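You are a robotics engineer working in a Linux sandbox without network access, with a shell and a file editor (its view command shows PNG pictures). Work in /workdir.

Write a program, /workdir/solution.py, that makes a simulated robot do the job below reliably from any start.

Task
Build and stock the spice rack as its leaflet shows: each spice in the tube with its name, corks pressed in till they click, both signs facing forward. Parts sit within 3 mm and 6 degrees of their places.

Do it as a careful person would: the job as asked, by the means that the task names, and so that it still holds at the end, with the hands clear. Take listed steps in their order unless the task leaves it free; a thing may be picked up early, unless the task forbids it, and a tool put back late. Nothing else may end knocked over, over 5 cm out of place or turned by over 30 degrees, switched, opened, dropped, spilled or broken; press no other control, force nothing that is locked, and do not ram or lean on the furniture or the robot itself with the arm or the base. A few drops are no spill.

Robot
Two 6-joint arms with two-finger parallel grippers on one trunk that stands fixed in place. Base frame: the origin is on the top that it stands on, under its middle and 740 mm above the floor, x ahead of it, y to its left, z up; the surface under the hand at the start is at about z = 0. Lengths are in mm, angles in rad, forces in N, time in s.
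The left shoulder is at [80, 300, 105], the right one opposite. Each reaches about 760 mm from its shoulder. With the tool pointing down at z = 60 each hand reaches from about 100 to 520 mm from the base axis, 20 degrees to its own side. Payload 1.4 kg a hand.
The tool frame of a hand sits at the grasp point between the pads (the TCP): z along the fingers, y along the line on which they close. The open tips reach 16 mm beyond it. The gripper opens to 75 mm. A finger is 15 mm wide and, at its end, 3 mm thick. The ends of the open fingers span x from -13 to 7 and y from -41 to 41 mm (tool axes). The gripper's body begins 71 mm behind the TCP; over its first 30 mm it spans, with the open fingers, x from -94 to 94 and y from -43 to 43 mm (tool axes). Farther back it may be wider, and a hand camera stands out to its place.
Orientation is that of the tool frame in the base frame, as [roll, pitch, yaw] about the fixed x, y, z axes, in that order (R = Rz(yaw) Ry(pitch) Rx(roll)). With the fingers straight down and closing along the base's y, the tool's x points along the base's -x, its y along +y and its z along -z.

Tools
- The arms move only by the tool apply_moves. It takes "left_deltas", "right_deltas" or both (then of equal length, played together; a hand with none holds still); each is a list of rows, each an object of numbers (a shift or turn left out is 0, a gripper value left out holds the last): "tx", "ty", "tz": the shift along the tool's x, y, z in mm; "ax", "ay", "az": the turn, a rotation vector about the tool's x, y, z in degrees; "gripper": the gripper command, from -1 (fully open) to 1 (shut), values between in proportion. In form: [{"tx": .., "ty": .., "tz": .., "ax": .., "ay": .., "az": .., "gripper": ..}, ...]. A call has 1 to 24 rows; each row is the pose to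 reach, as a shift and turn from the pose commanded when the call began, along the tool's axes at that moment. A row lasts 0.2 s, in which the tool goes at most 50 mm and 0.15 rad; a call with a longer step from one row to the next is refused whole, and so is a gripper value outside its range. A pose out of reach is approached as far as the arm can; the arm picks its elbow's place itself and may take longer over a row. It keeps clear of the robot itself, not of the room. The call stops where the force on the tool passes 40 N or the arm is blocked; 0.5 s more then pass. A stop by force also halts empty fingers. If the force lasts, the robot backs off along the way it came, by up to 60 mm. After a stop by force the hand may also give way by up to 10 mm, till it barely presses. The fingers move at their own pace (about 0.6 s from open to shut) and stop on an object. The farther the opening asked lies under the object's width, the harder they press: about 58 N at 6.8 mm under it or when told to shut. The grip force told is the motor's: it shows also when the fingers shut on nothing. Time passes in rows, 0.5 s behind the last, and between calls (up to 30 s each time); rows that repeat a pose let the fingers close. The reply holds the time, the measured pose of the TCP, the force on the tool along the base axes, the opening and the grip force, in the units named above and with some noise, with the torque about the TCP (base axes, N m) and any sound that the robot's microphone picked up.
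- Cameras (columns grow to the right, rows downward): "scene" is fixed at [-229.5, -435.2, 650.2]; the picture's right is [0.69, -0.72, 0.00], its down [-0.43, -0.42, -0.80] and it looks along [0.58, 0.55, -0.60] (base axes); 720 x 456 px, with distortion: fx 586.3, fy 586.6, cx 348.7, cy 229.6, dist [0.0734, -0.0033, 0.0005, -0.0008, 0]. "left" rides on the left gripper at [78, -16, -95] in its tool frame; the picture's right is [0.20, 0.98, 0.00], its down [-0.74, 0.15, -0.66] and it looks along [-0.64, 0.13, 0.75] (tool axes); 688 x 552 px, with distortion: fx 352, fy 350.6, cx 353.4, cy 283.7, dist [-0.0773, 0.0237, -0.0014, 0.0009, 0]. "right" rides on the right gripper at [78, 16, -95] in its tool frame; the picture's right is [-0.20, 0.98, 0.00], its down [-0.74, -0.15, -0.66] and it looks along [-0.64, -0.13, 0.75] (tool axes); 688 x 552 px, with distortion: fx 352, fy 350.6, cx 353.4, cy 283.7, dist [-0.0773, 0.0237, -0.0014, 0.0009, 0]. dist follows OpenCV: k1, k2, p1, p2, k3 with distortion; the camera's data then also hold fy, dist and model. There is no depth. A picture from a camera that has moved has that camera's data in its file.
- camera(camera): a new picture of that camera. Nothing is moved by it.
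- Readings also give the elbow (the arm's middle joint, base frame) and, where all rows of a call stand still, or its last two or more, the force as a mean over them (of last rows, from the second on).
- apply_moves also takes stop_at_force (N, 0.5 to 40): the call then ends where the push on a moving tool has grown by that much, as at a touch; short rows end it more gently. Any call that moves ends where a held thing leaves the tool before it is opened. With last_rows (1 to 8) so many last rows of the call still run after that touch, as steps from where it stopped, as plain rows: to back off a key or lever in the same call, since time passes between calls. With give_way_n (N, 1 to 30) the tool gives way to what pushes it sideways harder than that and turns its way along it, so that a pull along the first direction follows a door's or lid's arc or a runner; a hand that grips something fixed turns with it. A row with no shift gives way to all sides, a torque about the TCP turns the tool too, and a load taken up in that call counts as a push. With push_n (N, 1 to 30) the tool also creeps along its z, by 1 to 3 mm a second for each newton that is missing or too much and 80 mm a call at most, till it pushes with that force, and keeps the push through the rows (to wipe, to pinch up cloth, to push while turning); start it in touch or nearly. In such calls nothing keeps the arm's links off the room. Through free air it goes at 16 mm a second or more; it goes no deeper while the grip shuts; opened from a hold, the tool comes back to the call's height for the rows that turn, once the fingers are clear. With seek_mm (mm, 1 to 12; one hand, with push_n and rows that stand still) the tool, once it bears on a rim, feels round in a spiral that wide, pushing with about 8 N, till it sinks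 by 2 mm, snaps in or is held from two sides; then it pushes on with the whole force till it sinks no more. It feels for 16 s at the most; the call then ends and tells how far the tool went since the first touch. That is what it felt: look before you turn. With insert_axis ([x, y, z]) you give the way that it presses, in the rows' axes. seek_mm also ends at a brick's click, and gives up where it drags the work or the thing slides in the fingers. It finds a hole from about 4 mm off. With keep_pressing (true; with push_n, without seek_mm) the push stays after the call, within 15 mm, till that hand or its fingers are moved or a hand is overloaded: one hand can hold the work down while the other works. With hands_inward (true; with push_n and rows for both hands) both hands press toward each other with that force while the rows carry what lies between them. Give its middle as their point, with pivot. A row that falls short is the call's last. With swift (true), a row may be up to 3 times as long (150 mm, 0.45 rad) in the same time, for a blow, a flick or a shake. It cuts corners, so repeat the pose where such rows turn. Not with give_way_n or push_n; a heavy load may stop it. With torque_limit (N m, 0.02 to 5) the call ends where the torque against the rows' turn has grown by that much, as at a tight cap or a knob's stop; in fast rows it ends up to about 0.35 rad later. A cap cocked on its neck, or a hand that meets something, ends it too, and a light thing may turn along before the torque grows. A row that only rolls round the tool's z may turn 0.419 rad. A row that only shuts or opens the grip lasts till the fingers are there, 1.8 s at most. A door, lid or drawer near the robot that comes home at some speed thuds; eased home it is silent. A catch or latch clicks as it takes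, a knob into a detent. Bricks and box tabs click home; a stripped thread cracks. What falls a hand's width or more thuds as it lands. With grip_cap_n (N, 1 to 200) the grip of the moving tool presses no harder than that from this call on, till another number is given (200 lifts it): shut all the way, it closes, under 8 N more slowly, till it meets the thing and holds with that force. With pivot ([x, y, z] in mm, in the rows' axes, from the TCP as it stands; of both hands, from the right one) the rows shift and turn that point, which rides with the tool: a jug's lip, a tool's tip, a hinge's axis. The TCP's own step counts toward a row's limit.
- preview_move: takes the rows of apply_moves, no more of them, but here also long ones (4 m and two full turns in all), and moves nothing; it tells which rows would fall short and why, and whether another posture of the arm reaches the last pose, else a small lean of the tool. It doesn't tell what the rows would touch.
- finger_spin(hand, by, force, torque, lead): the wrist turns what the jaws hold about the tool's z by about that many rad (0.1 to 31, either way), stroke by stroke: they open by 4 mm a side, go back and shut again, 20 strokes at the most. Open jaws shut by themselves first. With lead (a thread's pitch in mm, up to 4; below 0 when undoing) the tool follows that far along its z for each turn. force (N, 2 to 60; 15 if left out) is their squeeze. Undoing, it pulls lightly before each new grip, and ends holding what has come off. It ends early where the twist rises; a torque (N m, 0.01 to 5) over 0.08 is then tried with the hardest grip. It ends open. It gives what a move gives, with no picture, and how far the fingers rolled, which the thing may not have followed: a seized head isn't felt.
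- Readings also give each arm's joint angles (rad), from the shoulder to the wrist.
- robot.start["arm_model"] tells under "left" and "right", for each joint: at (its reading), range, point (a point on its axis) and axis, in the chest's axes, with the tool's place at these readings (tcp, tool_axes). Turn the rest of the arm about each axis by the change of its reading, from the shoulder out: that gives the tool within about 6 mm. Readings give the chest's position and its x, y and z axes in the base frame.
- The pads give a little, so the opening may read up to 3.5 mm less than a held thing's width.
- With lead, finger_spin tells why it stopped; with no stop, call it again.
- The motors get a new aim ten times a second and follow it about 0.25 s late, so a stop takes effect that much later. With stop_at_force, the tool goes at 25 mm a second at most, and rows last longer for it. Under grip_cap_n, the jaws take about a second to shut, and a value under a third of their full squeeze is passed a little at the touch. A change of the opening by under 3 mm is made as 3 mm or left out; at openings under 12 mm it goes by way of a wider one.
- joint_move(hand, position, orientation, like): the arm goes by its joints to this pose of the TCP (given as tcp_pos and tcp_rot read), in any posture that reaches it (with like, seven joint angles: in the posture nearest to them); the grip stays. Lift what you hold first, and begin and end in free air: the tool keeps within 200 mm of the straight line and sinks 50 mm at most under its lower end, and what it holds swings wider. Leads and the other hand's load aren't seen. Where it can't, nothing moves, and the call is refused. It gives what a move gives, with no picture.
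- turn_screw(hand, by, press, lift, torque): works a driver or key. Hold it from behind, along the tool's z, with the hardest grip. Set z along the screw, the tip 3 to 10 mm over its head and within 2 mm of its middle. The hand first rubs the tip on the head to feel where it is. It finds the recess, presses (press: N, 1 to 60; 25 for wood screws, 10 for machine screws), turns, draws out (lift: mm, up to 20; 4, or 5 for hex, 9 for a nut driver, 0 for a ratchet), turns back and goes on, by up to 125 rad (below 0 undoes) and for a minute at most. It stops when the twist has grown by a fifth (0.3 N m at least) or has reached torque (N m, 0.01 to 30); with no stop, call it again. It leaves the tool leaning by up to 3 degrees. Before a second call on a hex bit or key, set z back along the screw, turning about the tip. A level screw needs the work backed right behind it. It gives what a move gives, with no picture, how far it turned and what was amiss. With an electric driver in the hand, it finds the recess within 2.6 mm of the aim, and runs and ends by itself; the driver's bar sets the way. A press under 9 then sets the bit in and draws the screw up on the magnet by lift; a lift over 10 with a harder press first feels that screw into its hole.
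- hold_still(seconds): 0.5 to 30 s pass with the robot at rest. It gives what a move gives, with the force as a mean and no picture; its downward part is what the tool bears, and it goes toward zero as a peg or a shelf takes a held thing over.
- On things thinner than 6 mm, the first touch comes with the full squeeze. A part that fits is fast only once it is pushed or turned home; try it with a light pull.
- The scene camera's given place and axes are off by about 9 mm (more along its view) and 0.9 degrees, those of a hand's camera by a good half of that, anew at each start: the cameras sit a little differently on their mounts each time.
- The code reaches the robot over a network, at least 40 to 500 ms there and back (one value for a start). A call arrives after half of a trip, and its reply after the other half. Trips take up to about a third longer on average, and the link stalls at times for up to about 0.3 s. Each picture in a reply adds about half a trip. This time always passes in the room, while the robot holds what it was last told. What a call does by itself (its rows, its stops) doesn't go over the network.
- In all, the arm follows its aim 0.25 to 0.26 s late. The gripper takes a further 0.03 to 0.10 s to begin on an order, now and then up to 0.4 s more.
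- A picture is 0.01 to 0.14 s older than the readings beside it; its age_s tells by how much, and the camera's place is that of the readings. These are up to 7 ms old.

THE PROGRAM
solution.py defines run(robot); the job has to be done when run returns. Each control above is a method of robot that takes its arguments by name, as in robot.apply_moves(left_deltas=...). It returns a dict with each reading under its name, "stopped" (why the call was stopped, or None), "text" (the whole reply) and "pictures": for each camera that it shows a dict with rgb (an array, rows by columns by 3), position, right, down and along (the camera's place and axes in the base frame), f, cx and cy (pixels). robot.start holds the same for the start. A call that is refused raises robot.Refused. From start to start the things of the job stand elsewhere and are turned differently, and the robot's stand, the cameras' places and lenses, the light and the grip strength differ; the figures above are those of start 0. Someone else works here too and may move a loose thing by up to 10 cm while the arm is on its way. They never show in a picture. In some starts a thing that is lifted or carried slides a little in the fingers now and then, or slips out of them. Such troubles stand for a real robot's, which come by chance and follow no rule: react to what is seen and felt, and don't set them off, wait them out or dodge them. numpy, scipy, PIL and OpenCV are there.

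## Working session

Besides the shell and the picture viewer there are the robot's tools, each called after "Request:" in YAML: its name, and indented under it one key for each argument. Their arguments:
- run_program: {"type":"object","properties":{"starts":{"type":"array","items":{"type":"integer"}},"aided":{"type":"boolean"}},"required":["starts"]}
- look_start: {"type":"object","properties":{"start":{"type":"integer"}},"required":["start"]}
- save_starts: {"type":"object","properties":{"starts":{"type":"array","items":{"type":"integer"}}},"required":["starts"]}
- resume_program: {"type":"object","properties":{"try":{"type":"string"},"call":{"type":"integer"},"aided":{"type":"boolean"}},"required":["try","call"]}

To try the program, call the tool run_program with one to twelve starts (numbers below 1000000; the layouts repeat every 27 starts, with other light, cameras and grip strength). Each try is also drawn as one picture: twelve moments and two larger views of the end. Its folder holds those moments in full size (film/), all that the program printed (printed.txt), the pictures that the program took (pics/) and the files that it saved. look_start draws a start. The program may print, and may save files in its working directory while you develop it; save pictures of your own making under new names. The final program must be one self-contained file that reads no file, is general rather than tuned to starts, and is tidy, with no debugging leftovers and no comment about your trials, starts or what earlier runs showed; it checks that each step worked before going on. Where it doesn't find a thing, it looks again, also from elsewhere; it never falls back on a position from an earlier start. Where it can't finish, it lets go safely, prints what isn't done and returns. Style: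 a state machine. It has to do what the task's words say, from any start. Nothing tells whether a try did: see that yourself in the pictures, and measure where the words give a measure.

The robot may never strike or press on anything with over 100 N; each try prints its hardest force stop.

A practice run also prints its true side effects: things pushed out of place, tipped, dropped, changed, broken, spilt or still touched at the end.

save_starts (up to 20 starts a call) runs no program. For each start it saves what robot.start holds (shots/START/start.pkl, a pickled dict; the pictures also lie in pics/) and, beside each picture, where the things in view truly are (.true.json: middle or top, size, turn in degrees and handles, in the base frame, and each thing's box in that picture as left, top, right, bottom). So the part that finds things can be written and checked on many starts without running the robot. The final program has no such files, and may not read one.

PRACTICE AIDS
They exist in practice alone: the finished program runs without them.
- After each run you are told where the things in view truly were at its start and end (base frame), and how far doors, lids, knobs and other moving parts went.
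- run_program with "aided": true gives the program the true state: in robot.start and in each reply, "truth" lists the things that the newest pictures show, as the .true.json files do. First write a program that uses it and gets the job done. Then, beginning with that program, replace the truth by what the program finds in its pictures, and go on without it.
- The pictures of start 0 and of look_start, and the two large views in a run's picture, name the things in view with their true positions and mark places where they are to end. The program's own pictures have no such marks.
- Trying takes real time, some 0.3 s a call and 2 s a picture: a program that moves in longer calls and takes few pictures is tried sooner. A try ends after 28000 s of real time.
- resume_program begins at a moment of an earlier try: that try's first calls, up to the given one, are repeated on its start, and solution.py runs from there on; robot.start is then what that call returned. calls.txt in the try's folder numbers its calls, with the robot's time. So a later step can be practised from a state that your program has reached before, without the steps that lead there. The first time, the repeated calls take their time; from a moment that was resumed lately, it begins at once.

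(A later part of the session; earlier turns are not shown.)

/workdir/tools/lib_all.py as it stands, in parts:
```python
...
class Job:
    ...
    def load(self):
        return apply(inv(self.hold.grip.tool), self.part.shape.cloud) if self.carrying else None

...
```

Request:
run_program:
  starts: [208,219,228,216,100,103,94,147]
  aided: true

```text
start 208: the program ran to its end; ended at 478 s after 201 calls; force stops 0; side effects: none; picture: runs/038_start208/film.png
truly, at the start (base frame, mm): rack base middle [387.0, 83.0, 11.0], turned 82.0 degrees; top rail middle [256.0, 76.0, 6.0], turned -87.0 degrees; rack upright middle [326.0, -95.0, 42.0], turned -96.0 degrees; rack upright middle [320.0, -151.0, 42.0], turned -96.0 degrees; red-labelled tube middle [351.0, 353.0, 53.0], turned -7.0 degrees; long cinnamon bark middle [427.0, 249.0, 45.0], turned -90.0 degrees; blue-labelled tube middle [118.0, 130.0, 53.0], turned 66.0 degrees; vanilla pod bundle middle [337.0, 249.0, 47.0], turned -90.0 degrees; green-labelled tube middle [179.0, 68.0, 53.0], turned 142.0 degrees; lemongrass stalk middle [247.0, 249.0, 47.0], turned -90.0 degrees; header sign middle [396.0, -131.0, 90.0], turned -96.0 degrees; price sign middle [256.0, -116.0, 23.0], turned -96.0 degrees; cork stopper middle [119.0, 56.0, 13.0], turned -20.0 degrees; cork stopper middle [152.0, -69.0, 13.0], turned -133.0 degrees; cork stopper middle [20.0, -95.0, 13.0], turned -89.0 degrees; iron bridge middle [410.0, -315.0, 27.0], turned -90.0 degrees
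truly, at the end (base frame, mm): rack base middle [387.0, 83.0, 11.0], turned 82.0 degrees; top rail middle [256.0, 76.0, 6.0], turned -87.0 degrees; rack upright middle [326.0, -95.0, 42.0], turned -96.0 degrees; rack upright middle [320.0, -151.0, 42.0], turned -96.0 degrees; red-labelled tube middle [351.0, 353.0, 53.0], turned -7.0 degrees; long cinnamon bark middle [409.0, 477.0, 6.0], turned -105.0 degrees; blue-labelled tube middle [118.0, 130.0, 53.0], turned 66.0 degrees; vanilla pod bundle middle [308.0, 420.0, 6.0], turned -79.0 degrees; green-labelled tube middle [179.0, 68.0, 53.0], turned 142.0 degrees; lemongrass stalk middle [285.0, 525.0, 6.0], turned -74.0 degrees; header sign middle [396.0, -131.0, 90.0], turned -96.0 degrees; price sign middle [256.0, -116.0, 23.0], turned -96.0 degrees; cork stopper middle [119.0, 56.0, 13.0], turned -20.0 degrees; cork stopper middle [152.0, -69.0, 13.0], turned -133.0 degrees; cork stopper middle [20.0, -95.0, 13.0], turned -89.0 degrees; filling stand middle [337.0, 280.0, 9.0], turned -90.0 degrees
9 drops

start 219: the program ran to its end; ended at 524 s after 232 calls; force stops 0; side effects: none; picture: runs/038_start219/film.png
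truly, at the start (base frame, mm): rack base middle [383.0, 358.0, 11.0], turned -99.0 degrees; top rail middle [227.0, 361.0, 6.0], turned -90.0 degrees; rack upright middle [377.0, 193.0, 42.0], turned -90.0 degrees; rack upright middle [377.0, 137.0, 42.0], turned -90.0 degrees; red-labelled tube middle [307.0, 669.0, 53.0], turned -18.0 degrees; long cinnamon bark middle [427.0, 549.0, 45.0], turned -90.0 degrees; blue-labelled tube middle [122.0, 507.0, 53.0], turned -133.0 degrees; vanilla pod bundle middle [337.0, 549.0, 47.0], turned -90.0 degrees; green-labelled tube middle [178.0, 535.0, 53.0], turned -1.0 degrees; lemongrass stalk middle [247.0, 549.0, 47.0], turned -90.0 degrees; header sign middle [451.0, 165.0, 90.0], turned -90.0 degrees; price sign middle [310.0, 165.0, 23.0], turned -90.0 degrees; cork stopper middle [236.0, 202.0, 13.0], turned 108.0 degrees; steel crank middle [367.0, -381.0, 9.0], turned -90.0 degrees; walnut mill box middle [402.0, -210.0, 67.0], turned -90.0 degrees; card stand middle [382.0, 165.0, 20.0], turned -90.0 degrees
truly, at the end (base frame, mm): rack base middle [383.0, 358.0, 11.0], turned -99.0 degrees; top rail middle [227.0, 361.0, 6.0], turned -90.0 degrees; rack upright middle [377.0, 193.0, 42.0], turned -90.0 degrees; rack upright middle [377.0, 137.0, 42.0], turned -90.0 degrees; red-labelled tube middle [307.0, 669.0, 53.0], turned -18.0 degrees; long cinnamon bark middle [235.0, -156.0, 6.0], turned 125.0 degrees; blue-labelled tube middle [122.0, 507.0, 53.0], turned -133.0 degrees; vanilla pod bundle middle [104.0, -52.0, 6.0], turned -145.0 degrees; green-labelled tube middle [178.0, 535.0, 53.0], turned -1.0 degrees; lemongrass stalk middle [186.0, 34.0, 6.0], turned 112.0 degrees; header sign middle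 [451.0, 165.0, 90.0], turned -90.0 degrees; price sign middle [310.0, 165.0, 23.0], turned -90.0 degrees; cork stopper middle [236.0, 202.0, 13.0], turned 108.0 degrees; cork stopper middle [218.0, 83.0, 13.0], turned -20.0 degrees; cork stopper middle [521.0, 125.0, 13.0], turned 24.0 degrees; catch drawer middle [265.0, -75.0, 20.0], turned -90.0 degrees
cinnamon a pose is out of the left arm's reach
11 drops

start 228: the program ran to its end; ended at 815 s after 386 calls; force stops 0; side effects: none; picture: runs/038_start228/film.png
truly, at the start (base frame, mm): rack base middle [384.0, 72.0, 11.0], turned -92.0 degrees; top rail middle [251.0, 81.0, 6.0], turned -86.0 degrees; rack upright middle [332.0, -103.0, 42.0], turned -101.0 degrees; rack upright middle [321.0, -157.0, 42.0], turned -101.0 degrees; red-labelled tube middle [275.0, 364.0, 53.0], turned 173.0 degrees; long cinnamon bark middle [417.0, 238.0, 45.0], turned -92.0 degrees; blue-labelled tube middle [119.0, 164.0, 53.0], turned 117.0 degrees; vanilla pod bundle middle [327.0, 241.0, 47.0], turned -92.0 degrees; green-labelled tube middle [181.0, 145.0, 53.0], turned -138.0 degrees; lemongrass stalk middle [237.0, 244.0, 47.0], turned -92.0 degrees; header sign middle [399.0, -145.0, 90.0], turned -101.0 degrees; price sign middle [261.0, -117.0, 23.0], turned -101.0 degrees; cork stopper middle [178.0, -89.0, 13.0], turned -26.0 degrees; cork stopper middle [153.0, 39.0, 13.0], turned -115.0 degrees; cork stopper middle [169.0, -178.0, 13.0], turned -7.0 degrees; iron bridge middle [410.0, -315.0, 27.0], turned -90.0 degrees
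truly, at the end (base frame, mm): rack base middle [384.0, 72.0, 11.0], turned -92.0 degrees; top rail middle [251.0, 81.0, 6.0], turned -86.0 degrees; rack upright middle [332.0, -103.0, 42.0], turned -101.0 degrees; rack upright middle [321.0, -157.0, 42.0], turned -101.0 degrees; red-labelled tube middle [275.0, 364.0, 53.0], turned 173.0 degrees; long cinnamon bark middle [254.0, 418.0, 6.0], turned -77.0 degrees; blue-labelled tube middle [119.0, 164.0, 53.0], turned 117.0 degrees; vanilla pod bundle middle [408.0, 484.0, 6.0], turned -104.0 degrees; green-labelled tube middle [181.0, 145.0, 53.0], turned -138.0 degrees; lemongrass stalk middle [313.0, 522.0, 6.0], turned -24.0 degrees; header sign middle [399.0, -145.0, 90.0], turned -101.0 degrees; price sign middle [261.0, -117.0, 23.0], turned -101.0 degrees; cork stopper middle [178.0, -89.0, 13.0], turned -26.0 degrees; cork stopper middle [153.0, 39.0, 13.0], turned -115.0 degrees; cork stopper middle [169.0, -178.0, 13.0], turned -7.0 degrees; filling stand middle [328.0, 272.0, 9.0], turned -92.0 degrees
29 drops

start 216: the program ran to its end; ended at 588 s after 255 calls; force stops 0; side effects: none; picture: runs/038_start216/film.png
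truly, at the start (base frame, mm): rack base middle [405.0, 62.0, 11.0], turned -81.0 degrees; top rail middle [188.0, 114.0, 6.0], turned 159.0 degrees; rack upright middle [339.0, -115.0, 42.0], turned -82.0 degrees; rack upright middle [346.0, -171.0, 42.0], turned -82.0 degrees; red-labelled tube middle [369.0, 361.0, 53.0], turned 61.0 degrees; long cinnamon bark middle [436.0, 243.0, 45.0], turned -89.0 degrees; blue-labelled tube middle [435.0, 303.0, 58.0], turned -89.0 degrees; vanilla pod bundle middle [346.0, 242.0, 47.0], turned -89.0 degrees; green-labelled tube middle [124.0, 221.0, 53.0], turned -127.0 degrees; lemongrass stalk middle [256.0, 241.0, 47.0], turned -89.0 degrees; header sign middle [416.0, -133.0, 90.0], turned -82.0 degrees; price sign middle [276.0, -152.0, 23.0], turned -82.0 degrees; cork stopper middle [218.0, -3.0, 13.0], turned -83.0 degrees; cork stopper middle [133.0, -118.0, 13.0], turned -126.0 degrees; cork stopper middle [144.0, -56.0, 13.0], turned -90.0 degrees; iron bridge middle [410.0, -315.0, 27.0], turned -90.0 degrees
truly, at the end (base frame, mm): rack base middle [405.0, 62.0, 11.0], turned -81.0 degrees; top rail middle [188.0, 114.0, 6.0], turned 159.0 degrees; rack upright middle [339.0, -115.0, 42.0], turned -82.0 degrees; rack upright middle [346.0, -171.0, 42.0], turned -82.0 degrees; red-labelled tube middle [370.0, 361.0, 53.0], turned 61.0 degrees; long cinnamon bark middle [281.0, 390.0, 6.0], turned 31.0 degrees; blue-labelled tube middle [435.0, 303.0, 58.0], turned -89.0 degrees; vanilla pod bundle middle [225.0, 764.0, 6.0], turned 104.0 degrees; green-labelled tube middle [124.0, 221.0, 53.0], turned -127.0 degrees; lemongrass stalk middle [296.0, 498.0, 6.0], turned -35.0 degrees; header sign middle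 [416.0, -133.0, 90.0], turned -82.0 degrees; price sign middle [276.0, -152.0, 23.0], turned -82.0 degrees; cork stopper middle [218.0, -3.0, 13.0], turned -83.0 degrees; cork stopper middle [133.0, -118.0, 13.0], turned -126.0 degrees; cork stopper middle [144.0, -56.0, 13.0], turned -90.0 degrees; filling stand middle [345.0, 273.0, 9.0], turned -89.0 degrees
15 drops

start 100: the program ran to its end; ended at 395 s after 157 calls; force stops 0; side effects: none; picture: runs/038_start100/film.png
truly, at the start (base frame, mm): rack base middle [387.0, 83.0, 11.0], turned 82.0 degrees; top rail middle [256.0, 76.0, 6.0], turned -87.0 degrees; rack upright middle [326.0, -95.0, 42.0], turned -96.0 degrees; rack upright middle [320.0, -151.0, 42.0], turned -96.0 degrees; red-labelled tube middle [351.0, 353.0, 53.0], turned -7.0 degrees; long cinnamon bark middle [427.0, 249.0, 45.0], turned -90.0 degrees; blue-labelled tube middle [118.0, 130.0, 53.0], turned 66.0 degrees; vanilla pod bundle middle [337.0, 249.0, 47.0], turned -90.0 degrees; green-labelled tube middle [179.0, 68.0, 53.0], turned 142.0 degrees; lemongrass stalk middle [247.0, 249.0, 47.0], turned -90.0 degrees; header sign middle [396.0, -131.0, 90.0], turned -96.0 degrees; price sign middle [256.0, -116.0, 23.0], turned -96.0 degrees; cork stopper middle [119.0, 56.0, 13.0], turned -20.0 degrees; cork stopper middle [152.0, -69.0, 13.0], turned -133.0 degrees; cork stopper middle [20.0, -95.0, 13.0], turned -89.0 degrees; iron bridge middle [410.0, -315.0, 27.0], turned -90.0 degrees
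truly, at the end (base frame, mm): rack base middle [387.0, 83.0, 11.0], turned 82.0 degrees; top rail middle [256.0, 76.0, 6.0], turned -87.0 degrees; rack upright middle [326.0, -95.0, 42.0], turned -96.0 degrees; rack upright middle [320.0, -151.0, 42.0], turned -96.0 degrees; red-labelled tube middle [351.0, 353.0, 53.0], turned -7.0 degrees; long cinnamon bark middle [737.0, 687.0, 6.0], turned -170.0 degrees; blue-labelled tube middle [118.0, 130.0, 53.0], turned 66.0 degrees; vanilla pod bundle middle [403.0, 407.0, 6.0], turned -120.0 degrees; green-labelled tube middle [179.0, 68.0, 53.0], turned 142.0 degrees; lemongrass stalk middle [278.0, 512.0, 6.0], turned 136.0 degrees; header sign middle [396.0, -131.0, 90.0], turned -96.0 degrees; price sign middle [256.0, -116.0, 23.0], turned -96.0 degrees; cork stopper middle [119.0, 56.0, 13.0], turned -20.0 degrees; cork stopper middle [152.0, -69.0, 13.0], turned -133.0 degrees; cork stopper middle [20.0, -95.0, 13.0], turned -89.0 degrees; filling stand middle [337.0, 280.0, 9.0], turned -90.0 degrees
4 drops

start 103: the program ran to its end; ended at 429 s after 194 calls; force stops 0; side effects: none; picture: runs/038_start103/film.png
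truly, at the start (base frame, mm): rack base middle [400.0, 137.0, 11.0], turned -86.0 degrees; top rail middle [289.0, 112.0, 6.0], turned -91.0 degrees; rack upright middle [357.0, -76.0, 42.0], turned -92.0 degrees; rack upright middle [355.0, -132.0, 42.0], turned -92.0 degrees; red-labelled tube middle [204.0, 414.0, 53.0], turned 149.0 degrees; long cinnamon bark middle [435.0, 290.0, 45.0], turned -89.0 degrees; blue-labelled tube middle [363.0, 410.0, 53.0], turned -93.0 degrees; vanilla pod bundle middle [345.0, 289.0, 47.0], turned -89.0 degrees; green-labelled tube middle [150.0, 213.0, 53.0], turned -156.0 degrees; lemongrass stalk middle [255.0, 288.0, 47.0], turned -89.0 degrees; header sign middle [430.0, -107.0, 90.0], turned -92.0 degrees; price sign middle [289.0, -102.0, 23.0], turned -92.0 degrees; cork stopper middle [218.0, 148.0, 13.0], turned 60.0 degrees; cork stopper middle [137.0, -198.0, 13.0], turned -159.0 degrees; cork stopper middle [203.0, -146.0, 13.0], turned -134.0 degrees; iron bridge middle [410.0, -265.0, 27.0], turned -90.0 degrees
truly, at the end (base frame, mm): rack base middle [400.0, 137.0, 11.0], turned -86.0 degrees; top rail middle [289.0, 112.0, 6.0], turned -91.0 degrees; rack upright middle [357.0, -76.0, 42.0], turned -92.0 degrees; rack upright middle [355.0, -132.0, 42.0], turned -92.0 degrees; red-labelled tube middle [204.0, 414.0, 53.0], turned 149.0 degrees; long cinnamon bark middle [297.0, 441.0, 6.0], turned -56.0 degrees; blue-labelled tube middle [363.0, 410.0, 53.0], turned -93.0 degrees; vanilla pod bundle middle [148.0, 14.0, 6.0], turned -162.0 degrees; green-labelled tube middle [150.0, 213.0, 53.0], turned -156.0 degrees; lemongrass stalk middle [362.0, 505.0, 6.0], turned 32.0 degrees; header sign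 middle [430.0, -107.0, 90.0], turned -92.0 degrees; price sign middle [289.0, -102.0, 23.0], turned -92.0 degrees; cork stopper middle [218.0, 148.0, 13.0], turned 60.0 degrees; cork stopper middle [137.0, -198.0, 13.0], turned -159.0 degrees; filling stand middle [345.0, 320.0, 9.0], turned -89.0 degrees; walnut mill box middle [402.0, -460.0, 67.0], turned -90.0 degrees
8 drops

start 94: the program ran to its end; ended at 418 s after 169 calls; force stops 0; side effects: none; picture: runs/038_start94/film.png
truly, at the start (base frame, mm): rack base middle [353.0, 95.0, 11.0], turned -93.0 degrees; top rail middle [254.0, 84.0, 6.0], turned -93.0 degrees; rack upright middle [338.0, -113.0, 42.0], turned -86.0 degrees; rack upright middle [342.0, -169.0, 42.0], turned -86.0 degrees; red-labelled tube middle [144.0, 130.0, 53.0], turned 102.0 degrees; long cinnamon bark middle [430.0, 265.0, 45.0], turned -92.0 degrees; blue-labelled tube middle [439.0, 84.0, 53.0], turned -100.0 degrees; vanilla pod bundle middle [340.0, 268.0, 47.0], turned -92.0 degrees; green-labelled tube middle [149.0, 216.0, 53.0], turned -38.0 degrees; lemongrass stalk middle [250.0, 272.0, 47.0], turned -92.0 degrees; header sign middle [413.0, -136.0, 90.0], turned -86.0 degrees; price sign middle [273.0, -146.0, 23.0], turned -86.0 degrees; cork stopper middle [149.0, -151.0, 13.0], turned 142.0 degrees; cork stopper middle [168.0, -53.0, 13.0], turned 17.0 degrees; cork stopper middle [175.0, 39.0, 13.0], turned 43.0 degrees; iron bridge middle [410.0, -315.0, 27.0], turned -90.0 degrees
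truly, at the end (base frame, mm): rack base middle [353.0, 95.0, 11.0], turned -93.0 degrees; top rail middle [254.0, 84.0, 6.0], turned -93.0 degrees; rack upright middle [338.0, -113.0, 42.0], turned -86.0 degrees; rack upright middle [342.0, -169.0, 42.0], turned -86.0 degrees; red-labelled tube middle [144.0, 130.0, 53.0], turned 102.0 degrees; long cinnamon bark middle [289.0, 401.0, 6.0], turned 8.0 degrees; blue-labelled tube middle [439.0, 84.0, 53.0], turned -100.0 degrees; vanilla pod bundle middle [410.0, 428.0, 6.0], turned -91.0 degrees; green-labelled tube middle [149.0, 216.0, 53.0], turned -38.0 degrees; lemongrass stalk middle [309.0, 586.0, 6.0], turned 29.0 degrees; header sign middle [413.0, -136.0, 90.0], turned -86.0 degrees; price sign middle [273.0, -146.0, 23.0], turned -86.0 degrees; cork stopper middle [149.0, -151.0, 13.0], turned 142.0 degrees; cork stopper middle [168.0, -53.0, 13.0], turned 17.0 degrees; cork stopper middle [175.0, 39.0, 13.0], turned 43.0 degrees; napkin middle [128.0, 517.0, 17.0], its own corners [[145.0, 559.0, 1.0], [205.0, 531.0, 13.0], [173.0, 482.0, 10.0], [17.0, 543.0, 1.0]], 30% lying open
5 drops

start 147: the program ran to its end; ended at 530 s after 212 calls; force stops 0; side effects: none; picture: runs/038_start147/film.png
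truly, at the start (base frame, mm): rack base middle [384.0, 72.0, 11.0], turned -92.0 degrees; top rail middle [251.0, 81.0, 6.0], turned -86.0 degrees; rack upright middle [332.0, -103.0, 42.0], turned -101.0 degrees; rack upright middle [321.0, -157.0, 42.0], turned -101.0 degrees; red-labelled tube middle [275.0, 364.0, 53.0], turned 173.0 degrees; long cinnamon bark middle [417.0, 238.0, 45.0], turned -92.0 degrees; blue-labelled tube middle [119.0, 164.0, 53.0], turned 117.0 degrees; vanilla pod bundle middle [327.0, 241.0, 47.0], turned -92.0 degrees; green-labelled tube middle [181.0, 145.0, 53.0], turned -138.0 degrees; lemongrass stalk middle [237.0, 244.0, 47.0], turned -92.0 degrees; header sign middle [399.0, -145.0, 90.0], turned -101.0 degrees; price sign middle [261.0, -117.0, 23.0], turned -101.0 degrees; cork stopper middle [178.0, -89.0, 13.0], turned -26.0 degrees; cork stopper middle [153.0, 39.0, 13.0], turned -115.0 degrees; cork stopper middle [169.0, -178.0, 13.0], turned -7.0 degrees; iron bridge middle [410.0, -315.0, 27.0], turned -90.0 degrees
truly, at the end (base frame, mm): rack base middle [384.0, 72.0, 11.0], turned -92.0 degrees; top rail middle [251.0, 81.0, 6.0], turned -86.0 degrees; rack upright middle [332.0, -103.0, 42.0], turned -101.0 degrees; red-labelled tube middle [275.0, 364.0, 53.0], turned 173.0 degrees; long cinnamon bark middle [290.0, 475.0, 16.0], turned -167.0 degrees; blue-labelled tube middle [119.0, 164.0, 53.0], turned 117.0 degrees; vanilla pod bundle middle [316.0, 489.0, 6.0], turned 98.0 degrees; green-labelled tube middle [181.0, 145.0, 53.0], turned -138.0 degrees; lemongrass stalk middle [372.0, 606.0, 6.0], turned -41.0 degrees; header sign middle [399.0, -145.0, 90.0], turned -101.0 degrees; cork stopper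 middle [153.0, 39.0, 13.0], turned -115.0 degrees; cork stopper middle [169.0, -178.0, 13.0], turned -7.0 degrees; filling stand middle [328.0, 272.0, 9.0], turned -92.0 degrees; napkin middle [128.0, 517.0, 17.0], its own corners [[145.0, 559.0, 1.0], [205.0, 531.0, 13.0], [173.0, 482.0, 10.0], [17.0, 543.0, 1.0]], 30% lying open; catch drawer middle [265.0, -375.0, 20.0], turned -90.0 degrees; walnut mill box middle [402.0, -510.0, 67.0], turned -90.0 degrees
10 drops
```

```bash
cd /workdir; cat > /tmp/a.py <<'E'
import pickle,glob,numpy as np
R=[r for f in glob.glob('runs/038_*/drops.pkl') for r in pickle.load(open(f,'rb'))]
for h0 in (16,26,34,42,50):
  for t in (0,1.5):
    o=[]
    for n,h,tilt,c0,t0,c1,t1 in R:
        if abs(h-h0)<3 and tilt==t: o.append('%s%s:%s'%(n[0],t0,'F' if c1 is None or t1>5 else '%.0f'%np.hypot(*(c1-c0)[:2])))
    print(h0,t,' '.join(sorted(o,key=lambda s:s[1])))
E
python /tmp/a.py
```

```text
16 0 v0:1 v0:0 v0:0 v0:1 v0:0 v0:0 v1:1 v1:0 v1:0 l1:0 l1:0 v1:0 v1:0 l1:0 l1:0
16 1.5 c1:1 v2:F l2:1 v2:2
26 0 v0:0 v0:0 v0:0 l0:0 v0:0 v0:0 c0:1 c1:1 l1:0 v1:0 v1:0 l1:F
26 1.5 c1:1 c2:F v2:F
34 0 l0:1 v0:0 v0:0 v0:0 v0:0 l1:F v1:0 c1:F v1:1
34 1.5 c1:F c1:F c2:F l2:F v2:F
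42 0 v0:1 v0:0 v0:0 v0:0 c0:0 c0:0 c0:1 l0:0 v0:0 v0:1 v0:0 v0:1 v0:0 c0:0 c0:0 v1:1 l1:0 v1:0 c1:F l1:1 l1:1
42 1.5 v1:F l1:F v1:1 l1:0 c2:F l2:F l2:F v2:F
50 0 v0:0 l0:0 v0:F v0:0 v0:0 c1:1 v1:1 v1:1 l1:0 c1:F
50 1.5 v1:F l2:F v2:F l2:F
```

```bash
cd /workdir && ls && diff -rq lib lib_033; wc -l lib/*.py
```

```text
lib
lib_014
lib_019
lib_025
lib_028
lib_030
lib_031
lib_033
lib_old_e3
pics
runs
shots
solution.py
src
start0
tools
trace.txt
view
   220 lib/10_geometry.py
    68 lib/20_hand.py
   149 lib/30_shapes.py
   219 lib/40_vision.py
   194 lib/50_calibrate.py
   235 lib/60_parts.py
   193 lib/65_find.py
   193 lib/70_arm.py
   314 lib/75_bench.py
   435 lib/80_plan.py
   599 lib/90_job.py
  2819 total
```

```bash
cd /workdir && cp tools/sol_037.py solution.py && cat lib/80_plan.py
```

```text
# ---------------------------------------------------------------------------------------------
# Planning
# ---------------------------------------------------------------------------------------------

ROOMY = 25.0
LINK_RADIUS = 38.0
HOVER = 7.0
CRUISE = 150.0
RELEASE_PLAY = 6.0
LOOSE_GAP = 14.0
AWKWARD = 9.0
PARKING_SWING = 50.0
JOINT_LEVER = np.array([450, 400, 400, 300, 300, 150])


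@functools.cache
def fixtures():
    """The feet of the arms and the post between them."""
    feet = [Thing("arm foot", Shape([cylinder(90, 0, 150), box(72, 200, 0, 20)]), pose(None, shoulder(hand) * [1, 1, 0]))
            for hand in SIDE]
    return (*feet, Thing("post", Shape([cylinder(124, 0, 55), cylinder(80, 0, 400)]), pose(None, -12 * X)))


def parking(hand):
    return inverse(hand, polar_pose(hand, PARKING_SWING * SIDE[hand], 220, 260, 35))


@functools.cache
def other_arm(hand):
    """The room that the other arm takes up while it is parked."""
    frame = pose(rot_z(-PARKING_SWING * SIDE[hand] * DEG), shoulder(hand) * [1, -1, 0])
    return Thing("parked arm", Shape([box(530, 140, 150, 560, 65)]), frame)


def clearance(points, things, limit=ROOMY):
    """How near the points come to the things, up to a limit."""
    low, high = points.min(0), points.max(0)
    for thing in things:
        middle = thing.middle()
        if math.dist(middle, np.minimum(np.maximum(middle, low), high)) < thing.shape.radius + limit:
            limit = min(limit, thing.shape.distance((points - thing.T[:3, 3]) @ thing.T[:3, :3]).min())
    return limit


class Posture:
    """Where an arm's hand, its links and its load are at given joint angles."""

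    def __init__(self, arm, q, gap, load=None):
        self.q = q
        self.T = arm.calibration.tool(q)
        self.hand = apply(self.T, hand_cloud(arm.hand, round(gap)))
        self.points = self.hand if load is None else np.vstack([self.hand, apply(self.T, load)])
        self.lowest = self.points[:, 2].min()
        self.berth = berth(arm.hand, q, gap, load)
        self.neighbour = other_arm(arm.hand)
        frames = links(arm.hand, q + arm.calibration.offsets)
        start, elbow, wrist = (frame[:3, 3] + arm.calibration.shift for frame in frames[1:4])
        motor = apply(frames[4], [[0, 0, 0], [-30, 0, 0], [-58, 0, 0]]) + arm.calibration.shift
        self.bones = np.vstack([np.linspace(start, elbow, 9)[4:], np.linspace(elbow, wrist, 9), motor])

    def clearance(self, things):
        """How near they come to the things and to the table, which the fingertips may nearly touch."""
        things = (*things, self.neighbour)
        tips = self.lowest + 8 * (self.lowest > -3)
        table = min(tips, self.hand[2 * len(FINGER_PIECES[0]):, 2].min(), self.bones[:, 2].min() - LINK_RADIUS)
        return min(clearance(self.points, things), clearance(self.bones, things, ROOMY + LINK_RADIUS) - LINK_RADIUS, table)

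    def near_body(self):
        body = (*fixtures(), self.neighbour)
        return clearance(self.points, body, 40) < 40 or clearance(self.bones, body, 70) < 70


def elbow_room(q):
    """How far the joints are from their ends, and the elbow from being stretched."""
    return min(joint_room(q), q[2] - 0.45)


def count_near(q, others):
    return sum(np.abs(q - other).max() < 5 * DEG for other in others)


def stroke_cost(arm, A, B, gap, things):
    """How awkward it is for the hand to go straight from one pose to another; without bound if it can't."""
    ends = []
    for P in (A, B):
        q = inverse(arm.hand, P)
        q = None if q is None or elbow_room(q) < -4 * DEG else arm.calibration.angles(P)
        if q is None or elbow_room(q) < 1.5 * DEG or count_near(q, arm.barred):
            return math.inf
        ends.append(q)
    clear, near = ROOMY, math.inf
    for q in np.linspace(*ends, 2 + int(norm(B[:3, 3] - A[:3, 3]) / 25)):
        posture = Posture(arm, q, gap)
        clear, near = min(clear, posture.clearance(things)), min(near, posture.berth)
        if clear < 1.5 or near < -4:
            return math.inf
    return (3 * math.exp(-min(map(elbow_room, ends)) / (3 * DEG)) + 2 * max(0.0, 1.0 - ends[0][2])
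            + 0.3 * np.abs(ends[0][4:]).sum() + 8 * math.exp(-clear / 5) + 12 * math.exp(-near / 9)
            + 5 * sum(count_near(q, arm.shunned) for q in ends))


@dataclass
class Hold:
    """An arm with a grip on a part at a pose.

    The part comes and goes by rise, leaning by lean at the top; the empty hand comes and goes by way of back.
    nudge and cant put the part a little off the pose, in its own frame, while it is feeling for its seat.
    """
    arm: Arm
    grip: Grip
    T: np.ndarray
    rise: float
    lean: float = 0.0
    back: np.ndarray = None
    cost: float = math.inf
    nudge: tuple = (0.0, 0.0, 0.0)
    cant: float = 0.0

    def tool(self, height=0.0):
        """The tool's pose while the part is so high over its place."""
        R = rot_x(self.lean * max(height, 0) / self.rise) @ rot_y(self.cant)
        return shifted(self.T @ pose(R, self.nudge), height * Z) @ self.grip.tool

    def part_pose(self):
        """Where the held part is now."""
        return self.arm.T @ inv(self.grip.tool)

    def height(self):
        """How high the held part is over its place."""
        return self.part_pose()[2, 3] - self.T[2, 3]

    def foot(self):
        """The foot of the held part, in tool axes."""
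        return inv(self.grip.tool)[:3, 3]

    def outside(self):
        return shifted(self.tool(), self.back)

    def best_cant(self, most):
        """The greatest cant up to so much, either way, that the arm has room for."""
        def merit(cant):
            ends = [self.arm.calibration.angles(replace(self, cant=cant).tool(height)) for height in (5, self.rise)]
            return -math.inf if any(q is None for q in ends) else abs(cant) + min(*map(elbow_room, ends), 3 * DEG)

        return max(most * np.array([1, -1, 0.6, -0.6, 0.3, -0.3]), key=merit)

    def allowed(self, other_parked):
        """Whether the robot agrees to those of its poses that lie near its own body."""
        poses = (self.tool(), self.tool(self.rise), self.outside())
        postures = [Posture(self.arm, self.arm.angles(T), self.grip.opening) for T in poses]
        return all(self.arm.can_reach(p.q, other_parked) for p in postures if p.berth < 50 or p.near_body())

    def rate(self, opening, things):
        """Chooses the empty hand's way and sets the cost."""
        tool = self.tool()
        lift = stroke_cost(self.arm, tool, self.tool(self.rise), self.grip.width, things) + abs(self.lean) / (4 * DEG)
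        for n, way in enumerate(self.grip.exits):
            back = tool[:3, :3] @ way
            if self.cost > lift + 0.5 * n and back[2] > -5:
                cost = max(lift, stroke_cost(self.arm, tool, shifted(tool, back), opening, things)) + 0.2 * n
                if cost < self.cost:
                    self.cost, self.back = cost, back


class Site:
    """A pose at which a part is taken or, given a rise, left. It knows the best hold for each arm and grip."""

    def __init__(self, part, T, things, rise=None):
        self.T, self.things = T, things
        self.placing = rise is not None
        self.rise = rise if self.placing else self.way_out(part.shape)
        self.poses, self.leans = part.kind.alike(T), part.kind.leans
        self.holds = {}

    def way_out(self, shape):
        """How far a part has to be lifted to be free of what is around it."""
        heights = range(20, 130, 6)
        return next((h for h in heights if clearance(apply(self.T, shape.cloud) + h * Z, self.things) > 6), heights[0])

    def usable(self, pairs):
        return pairs

    def hold(self, arm, grip):
        if (arm, grip) not in self.holds:
            holds = [Hold(arm, grip, T, self.rise, lean) for T in self.poses for lean in self.leans]
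            for hold in holds:
                hold.rate(grip.width + 2 * RELEASE_PLAY if self.placing else grip.opening, self.things)
            self.holds[arm, grip] = min(holds, key=lambda hold: hold.cost)
        return self.holds[arm, grip]


class InHand:
    """Stands in for the site of a part that is held already."""

    def __init__(self, hold):
        self.held = replace(hold, cost=0.0)

    def usable(self, pairs):
        """The present arm and grip, if they belong with these."""
        arm, grip = self.held.arm, self.held.grip
        belongs = any(other is arm and alike.tool[:3, 1] @ grip.tool[:3, 1] > 0.5 for other, alike in pairs)
        return [(arm, grip)] if belongs else []

    def hold(self, *_):
        return self.held


@dataclass
class Leg:
    """One trip of a part in one grip. A part that is only slid along the table goes through the poses of a way."""
    pick: Hold
    place: Hold
    cost: float
    way: list = None


def best_leg(start, end, pairs):
    """The best of the arms and grips to go from one site to another, or None."""
    best = None
    for arm, grip in sorted(start.usable(pairs), key=lambda pair: pair[1].cost):
        bound = best.cost if best else math.inf
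        cost = grip.cost
        for site in (start, end):
            if cost < bound:
                cost += site.hold(arm, grip).cost
        if cost < bound:
            best = Leg(start.hold(arm, grip), end.hold(arm, grip), cost)
    return best


def stations(part, things, away_from=()):
    """Free sites on the table where a part can be put down; first those with room, and away from some points."""
    rng = np.random.default_rng(0)
    rests = part.kind.rests or (STANDING,)
    found = []
    for x, y in grid(range(140, 420, 28), range(-380, 620, 28)):
        T = pose(rot_z(rng.uniform(0, 2 * math.pi)), (x, y, 0)) @ rests[rng.integers(len(rests))]
        luck = rng.uniform(0, 25)
        if 170 < min(math.dist((x, y), shoulder(hand)[:2]) for hand in SIDE) < 420:
            room = clearance(apply(T, part.shape.cloud), things, 60)
            apart = min([250] + [math.dist((x, y), point[:2]) for point in away_from])
            if room > 14:
                found.append((room + luck + 0.4 * apart, T))
    return [Site(part, T, things, 20) for _, T in sorted(found, key=lambda f: -f[0])[:90]]


def grip_families(arms, kind):
    """Sets of arms and grips that can follow one another. A part that can't stand alone stays between the fingers."""
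    if kind.rests:
        return [list(itertools.product(arms, kind.grips))]
    return [[(arm, grip) for grip in kind.grips if side * grip.tool[1, 1] > 0] for arm in arms for side in (-1, 1)]


def regrip_way(old, new, things):
    """Joint angles that take loosened fingers from one hold on a standing sign to another; or None."""
    way = []
    for share in np.linspace(0, 1, 13)[1:]:
        tool = between(old.grip.tool, new.grip.tool, share)
        while palm_clearance(old.grip.shape, tool) < 8:
            tool = tool @ pose(None, -2 * Z)
        T = old.T @ tool
        if old.grip.shape.distance(apply(tool, 8 * Z)) > 0 or stroke_cost(old.arm, T, T, LOOSE_GAP, things) == math.inf:
            return None
        way.append(old.arm.angles(T))
    return way


def trip_cost(legs):
    return sum(leg.cost for leg in legs) + sum(2 if stands_upright(leg.pick.T) else 5 for leg in legs[1:])


def plan_trip(arms, part, start, end, things):
    """The legs that take a part from one site to another, by way of the table if need be; or None."""
    direct = best_leg(start, end, list(itertools.product(arms, part.kind.grips)))
    if direct and direct.cost < AWKWARD:
        return [direct]

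    def joined(*legs):
        fine = all(legs) and (part.kind.rests or all(regrip_way(a.place, b.pick, things) for a, b in zip(legs, legs[1:])))
        return [list(legs)] if fine else []

    trips = joined(direct)
    spots = stations(part, things)
    for pairs in grip_families(arms, part.kind):
        firsts, lasts = ([pair for pair in site.usable(pairs) if site.hold(*pair).cost < math.inf] for site in (start, end))
        reached, leading = [], []
        for n, station in enumerate(spots if firsts and lasts else ()):
            first, last = best_leg(start, station, firsts), best_leg(station, end, lasts)
            reached += [(first, station)] if first else []
            leading += [(last, station)] if last else []
            trips += joined(first, last)
            if trips and n >= max(10, 8 * min(map(trip_cost, trips)) - 70):
                break
        for (first, one), (last, other) in itertools.product(reached[:6], leading[:6]) if not trips else ():
            trips += joined(first, best_leg(one, other, pairs), last)
    return min(trips, key=trip_cost, default=None)


def plan_aside(arms, part, start, things, away_from):
    """The one leg that puts a part down somewhere on the table, as a list; or None."""
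    pairs = [pair for pair in start.usable(list(itertools.product(arms, part.kind.grips))) if start.hold(*pair).cost < math.inf]
    legs = (best_leg(start, station, pairs) for station in stations(part, things, away_from))
    legs = list(itertools.islice(filter(None, legs), 4))
    return [min(legs, key=lambda leg: leg.cost + 3 * (not stands_upright(leg.place.T)))] if legs else None


def turning_ways(T, things):
    """The free ways, as lists of poses, on which the base can slide a little and then turn till it faces forward."""
    needed = (-math.pi / 2 - math.atan2(T[1, 0], T[0, 0])) % (2 * math.pi)
    angles = [angle for angle in (needed, needed - 2 * math.pi) if abs(angle) < 200 * DEG]
    for shift, angle in itertools.product(sorted(grid(range(-90, 91, 10), range(-60, 61, 15), [0]), key=norm), angles):
        way = [shifted(T, shift / 2)] + [shifted(T, shift) @ pose(rot_z(a)) for a in np.linspace(0, angle, 25)]
        if all(clearance(apply(P, BASE.cloud), things) > 8 for P in way):
            yield [T, *way]


def plan_turn(arms, base, start, things):
    """The one leg that turns the base to face forward, or about half way there, as a list; or None."""
    legs = []
    for whole, share in itertools.product(itertools.islice(turning_ways(base.T, things), 4), (1, 0.62, 0.5)):
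        way = whole[:round(share * len(whole))]
        pairs = [(arm, grip) for arm, grip in itertools.product(arms, base.kind.grips)
                 if all(stroke_cost(arm, A @ grip.tool, B @ grip.tool, grip.width, things) < AWKWARD
                        for A, B in zip(way, way[1:]))]
        if leg := best_leg(start, Site(base, way[-1], things, 20), pairs):
            legs.append([replace(leg, cost=leg.cost + 12 * (1 - share), way=way)])
    return min(legs, key=trip_cost, default=None)


def raised(arm, q):
    """Joint angles at which the hand is higher than at q, nearer to its arm and leaning more."""
    T = arm.calibration.tool(q)
    out = rot_z(q[0]) @ X
    for step in grid([25, 60, 110, 170], [-60, 0, 22, 45, 100], [0, 14, 35]):
        yield arm.calibration.angles(drawn_back(T, out, *step))
    for back in (15, 35, 60, 100):
        yield arm.calibration.angles(T @ pose(None, -back * Z))


def scattered(arm, q):
    """Joint angles at which the hand is anywhere near where it is at q, but no lower."""
    T, rng = arm.calibration.tool(q), np.random.default_rng(len(arm.shunned))
    for reach in np.linspace(8, 120, 60):
        shift, turning = reach * rng.uniform((-1, -1, 0), 1), reach / 300 * rng.uniform(-1, 1, 3)
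        yield arm.calibration.angles(pose(turn(turning) @ T[:3, :3], T[:3, 3] + shift))


def overhead(arm, a, b):
    """Joint angles high over the table on the way from a to b."""
    for share, out, height, tilt in grid([0, 0.5, 1], [220, 300], [220, 300], [30, 55]):
        q = (a + share * (b - a)) / DEG
        yield arm.calibration.angles(polar_pose(arm.hand, q[0], out, height, tilt, q[5]))


def route(arm, goal, things, load=None):
    """Joint angles to go through, ending at the goal; or None. The way is as high and as roomy as can be had."""
    ends = [Posture(arm, q, arm.gap, load) for q in (arm.q, goal)]
    tight = [end.clearance(things) for end in ends]

    def free(q, room, floor, slope):
        """Near its ends, the way may be as tight as they are."""
        posture = Posture(arm, q, arm.gap, load)
        near = 30
        for end, end_room in zip(ends, tight):
            away = posture.T[:3, 3] - end.T[:3, 3]
            room = min(room, end_room - 2 + 0.15 * norm(away))
            floor = min(floor, end.lowest - 4 + slope * norm(away[:2]))
            near = min(near, end.berth - 2 + 0.15 * norm(away))
        return posture.lowest >= floor and posture.berth >= near and posture.clearance(things) >= room

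    def length(a, b):
        return np.abs(b - a) @ JOINT_LEVER

    def open_between(a, b, *needs):
        n = math.ceil(length(a, b) / 25)
        return all(free(a + (b - a) * k / n, *needs) for k in sorted(range(1, n), key=lambda k: k % 4))

    vias = [*raised(arm, arm.q), *raised(arm, goal), *overhead(arm, arm.q, goal)]
    for needs in ((20, CRUISE, 1.5), (9, CRUISE, 1.5), (20, 115, 0.4), (20, 0, 0), (9, 0, 0), (4, 0, 0)):
        if needs[0] < 9:
            vias += [*scattered(arm, arm.q), *scattered(arm, goal)]
        nodes = [arm.q, goal] + [q for q in vias if q is not None and elbow_room(q) > 2 * DEG and free(q, *needs)]
        queue, done = [(0.0, 0.0, [0])], set()
        for _ in range(500):
            while queue and queue[0][2][-1] in done:
                heapq.heappop(queue)
            if not queue:
                break
            _, cost, way = heapq.heappop(queue)
            here = nodes[way[-1]]
            if len(way) > 1 and not open_between(nodes[way[-2]], here, *needs):
                continue
            if way[-1] == 1:
                return [nodes[n] for n in way[1:]]
            done.add(way[-1])
            for n, there in enumerate(nodes):
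                so_far = cost + length(here, there) + 60
                heapq.heappush(queue, (so_far + 1.3 * length(there, goal) + 60 * (n != 1), so_far, way + [n]))
    return None


@functools.cache
def lookouts(hand):
    """Joint angles from which an arm can look down on the table."""
    tried = np.random.default_rng(0).uniform((-105, 150, 170, 0, -110, -35), (105, 540, 330, 70, 110, 35), (2000, 6))
    found = (inverse(hand, polar_pose(hand, *numbers)) for numbers in tried)
    return [q for q in found if q is not None and elbow_room(q) > 5 * DEG]


def view_worth(picture, points, things=()):
    """How well a picture shows each point, from 0 to 1."""
    near = np.clip(1.8 - norm(points - picture.T[:3, 3]) / 330, 0, 1)
    central = np.clip(3 - 2.7 * np.abs(picture.project(points) / picture.centre - 1).max(-1), 0.3, 1)
    return in_sight(picture, points, things) * near * central


def choose_lookouts(arms, points, weights, things, count, load=None):
    """Arms and joint angles from which the weighted points are best seen, in a handy order."""
    options = [(arm, q) for arm in arms for q in lookouts(arm.hand)]
    worth = np.array([view_worth(arm.view(q), points) for arm, q in options])
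    checked, chosen = set(), []
    while len(chosen) < count and (gain := worth @ weights).max() > 0:
        n = gain.argmax()
        arm, q = options[n]
        if n in checked:
            chosen.append((arm, q))
            weights = weights * (1 - 0.5 * worth[n])
            worth[n] = 0
        else:
            checked.add(n)
            posture = Posture(arm, q, arm.gap, load)
            free = posture.lowest > CRUISE and posture.berth > 50 and posture.clearance(things) >= ROOMY
            worth[n] = view_worth(arm.view(q), points, things) if free else 0
    return sorted(chosen, key=lambda option: (option[0].hand, option[1][0]))
```

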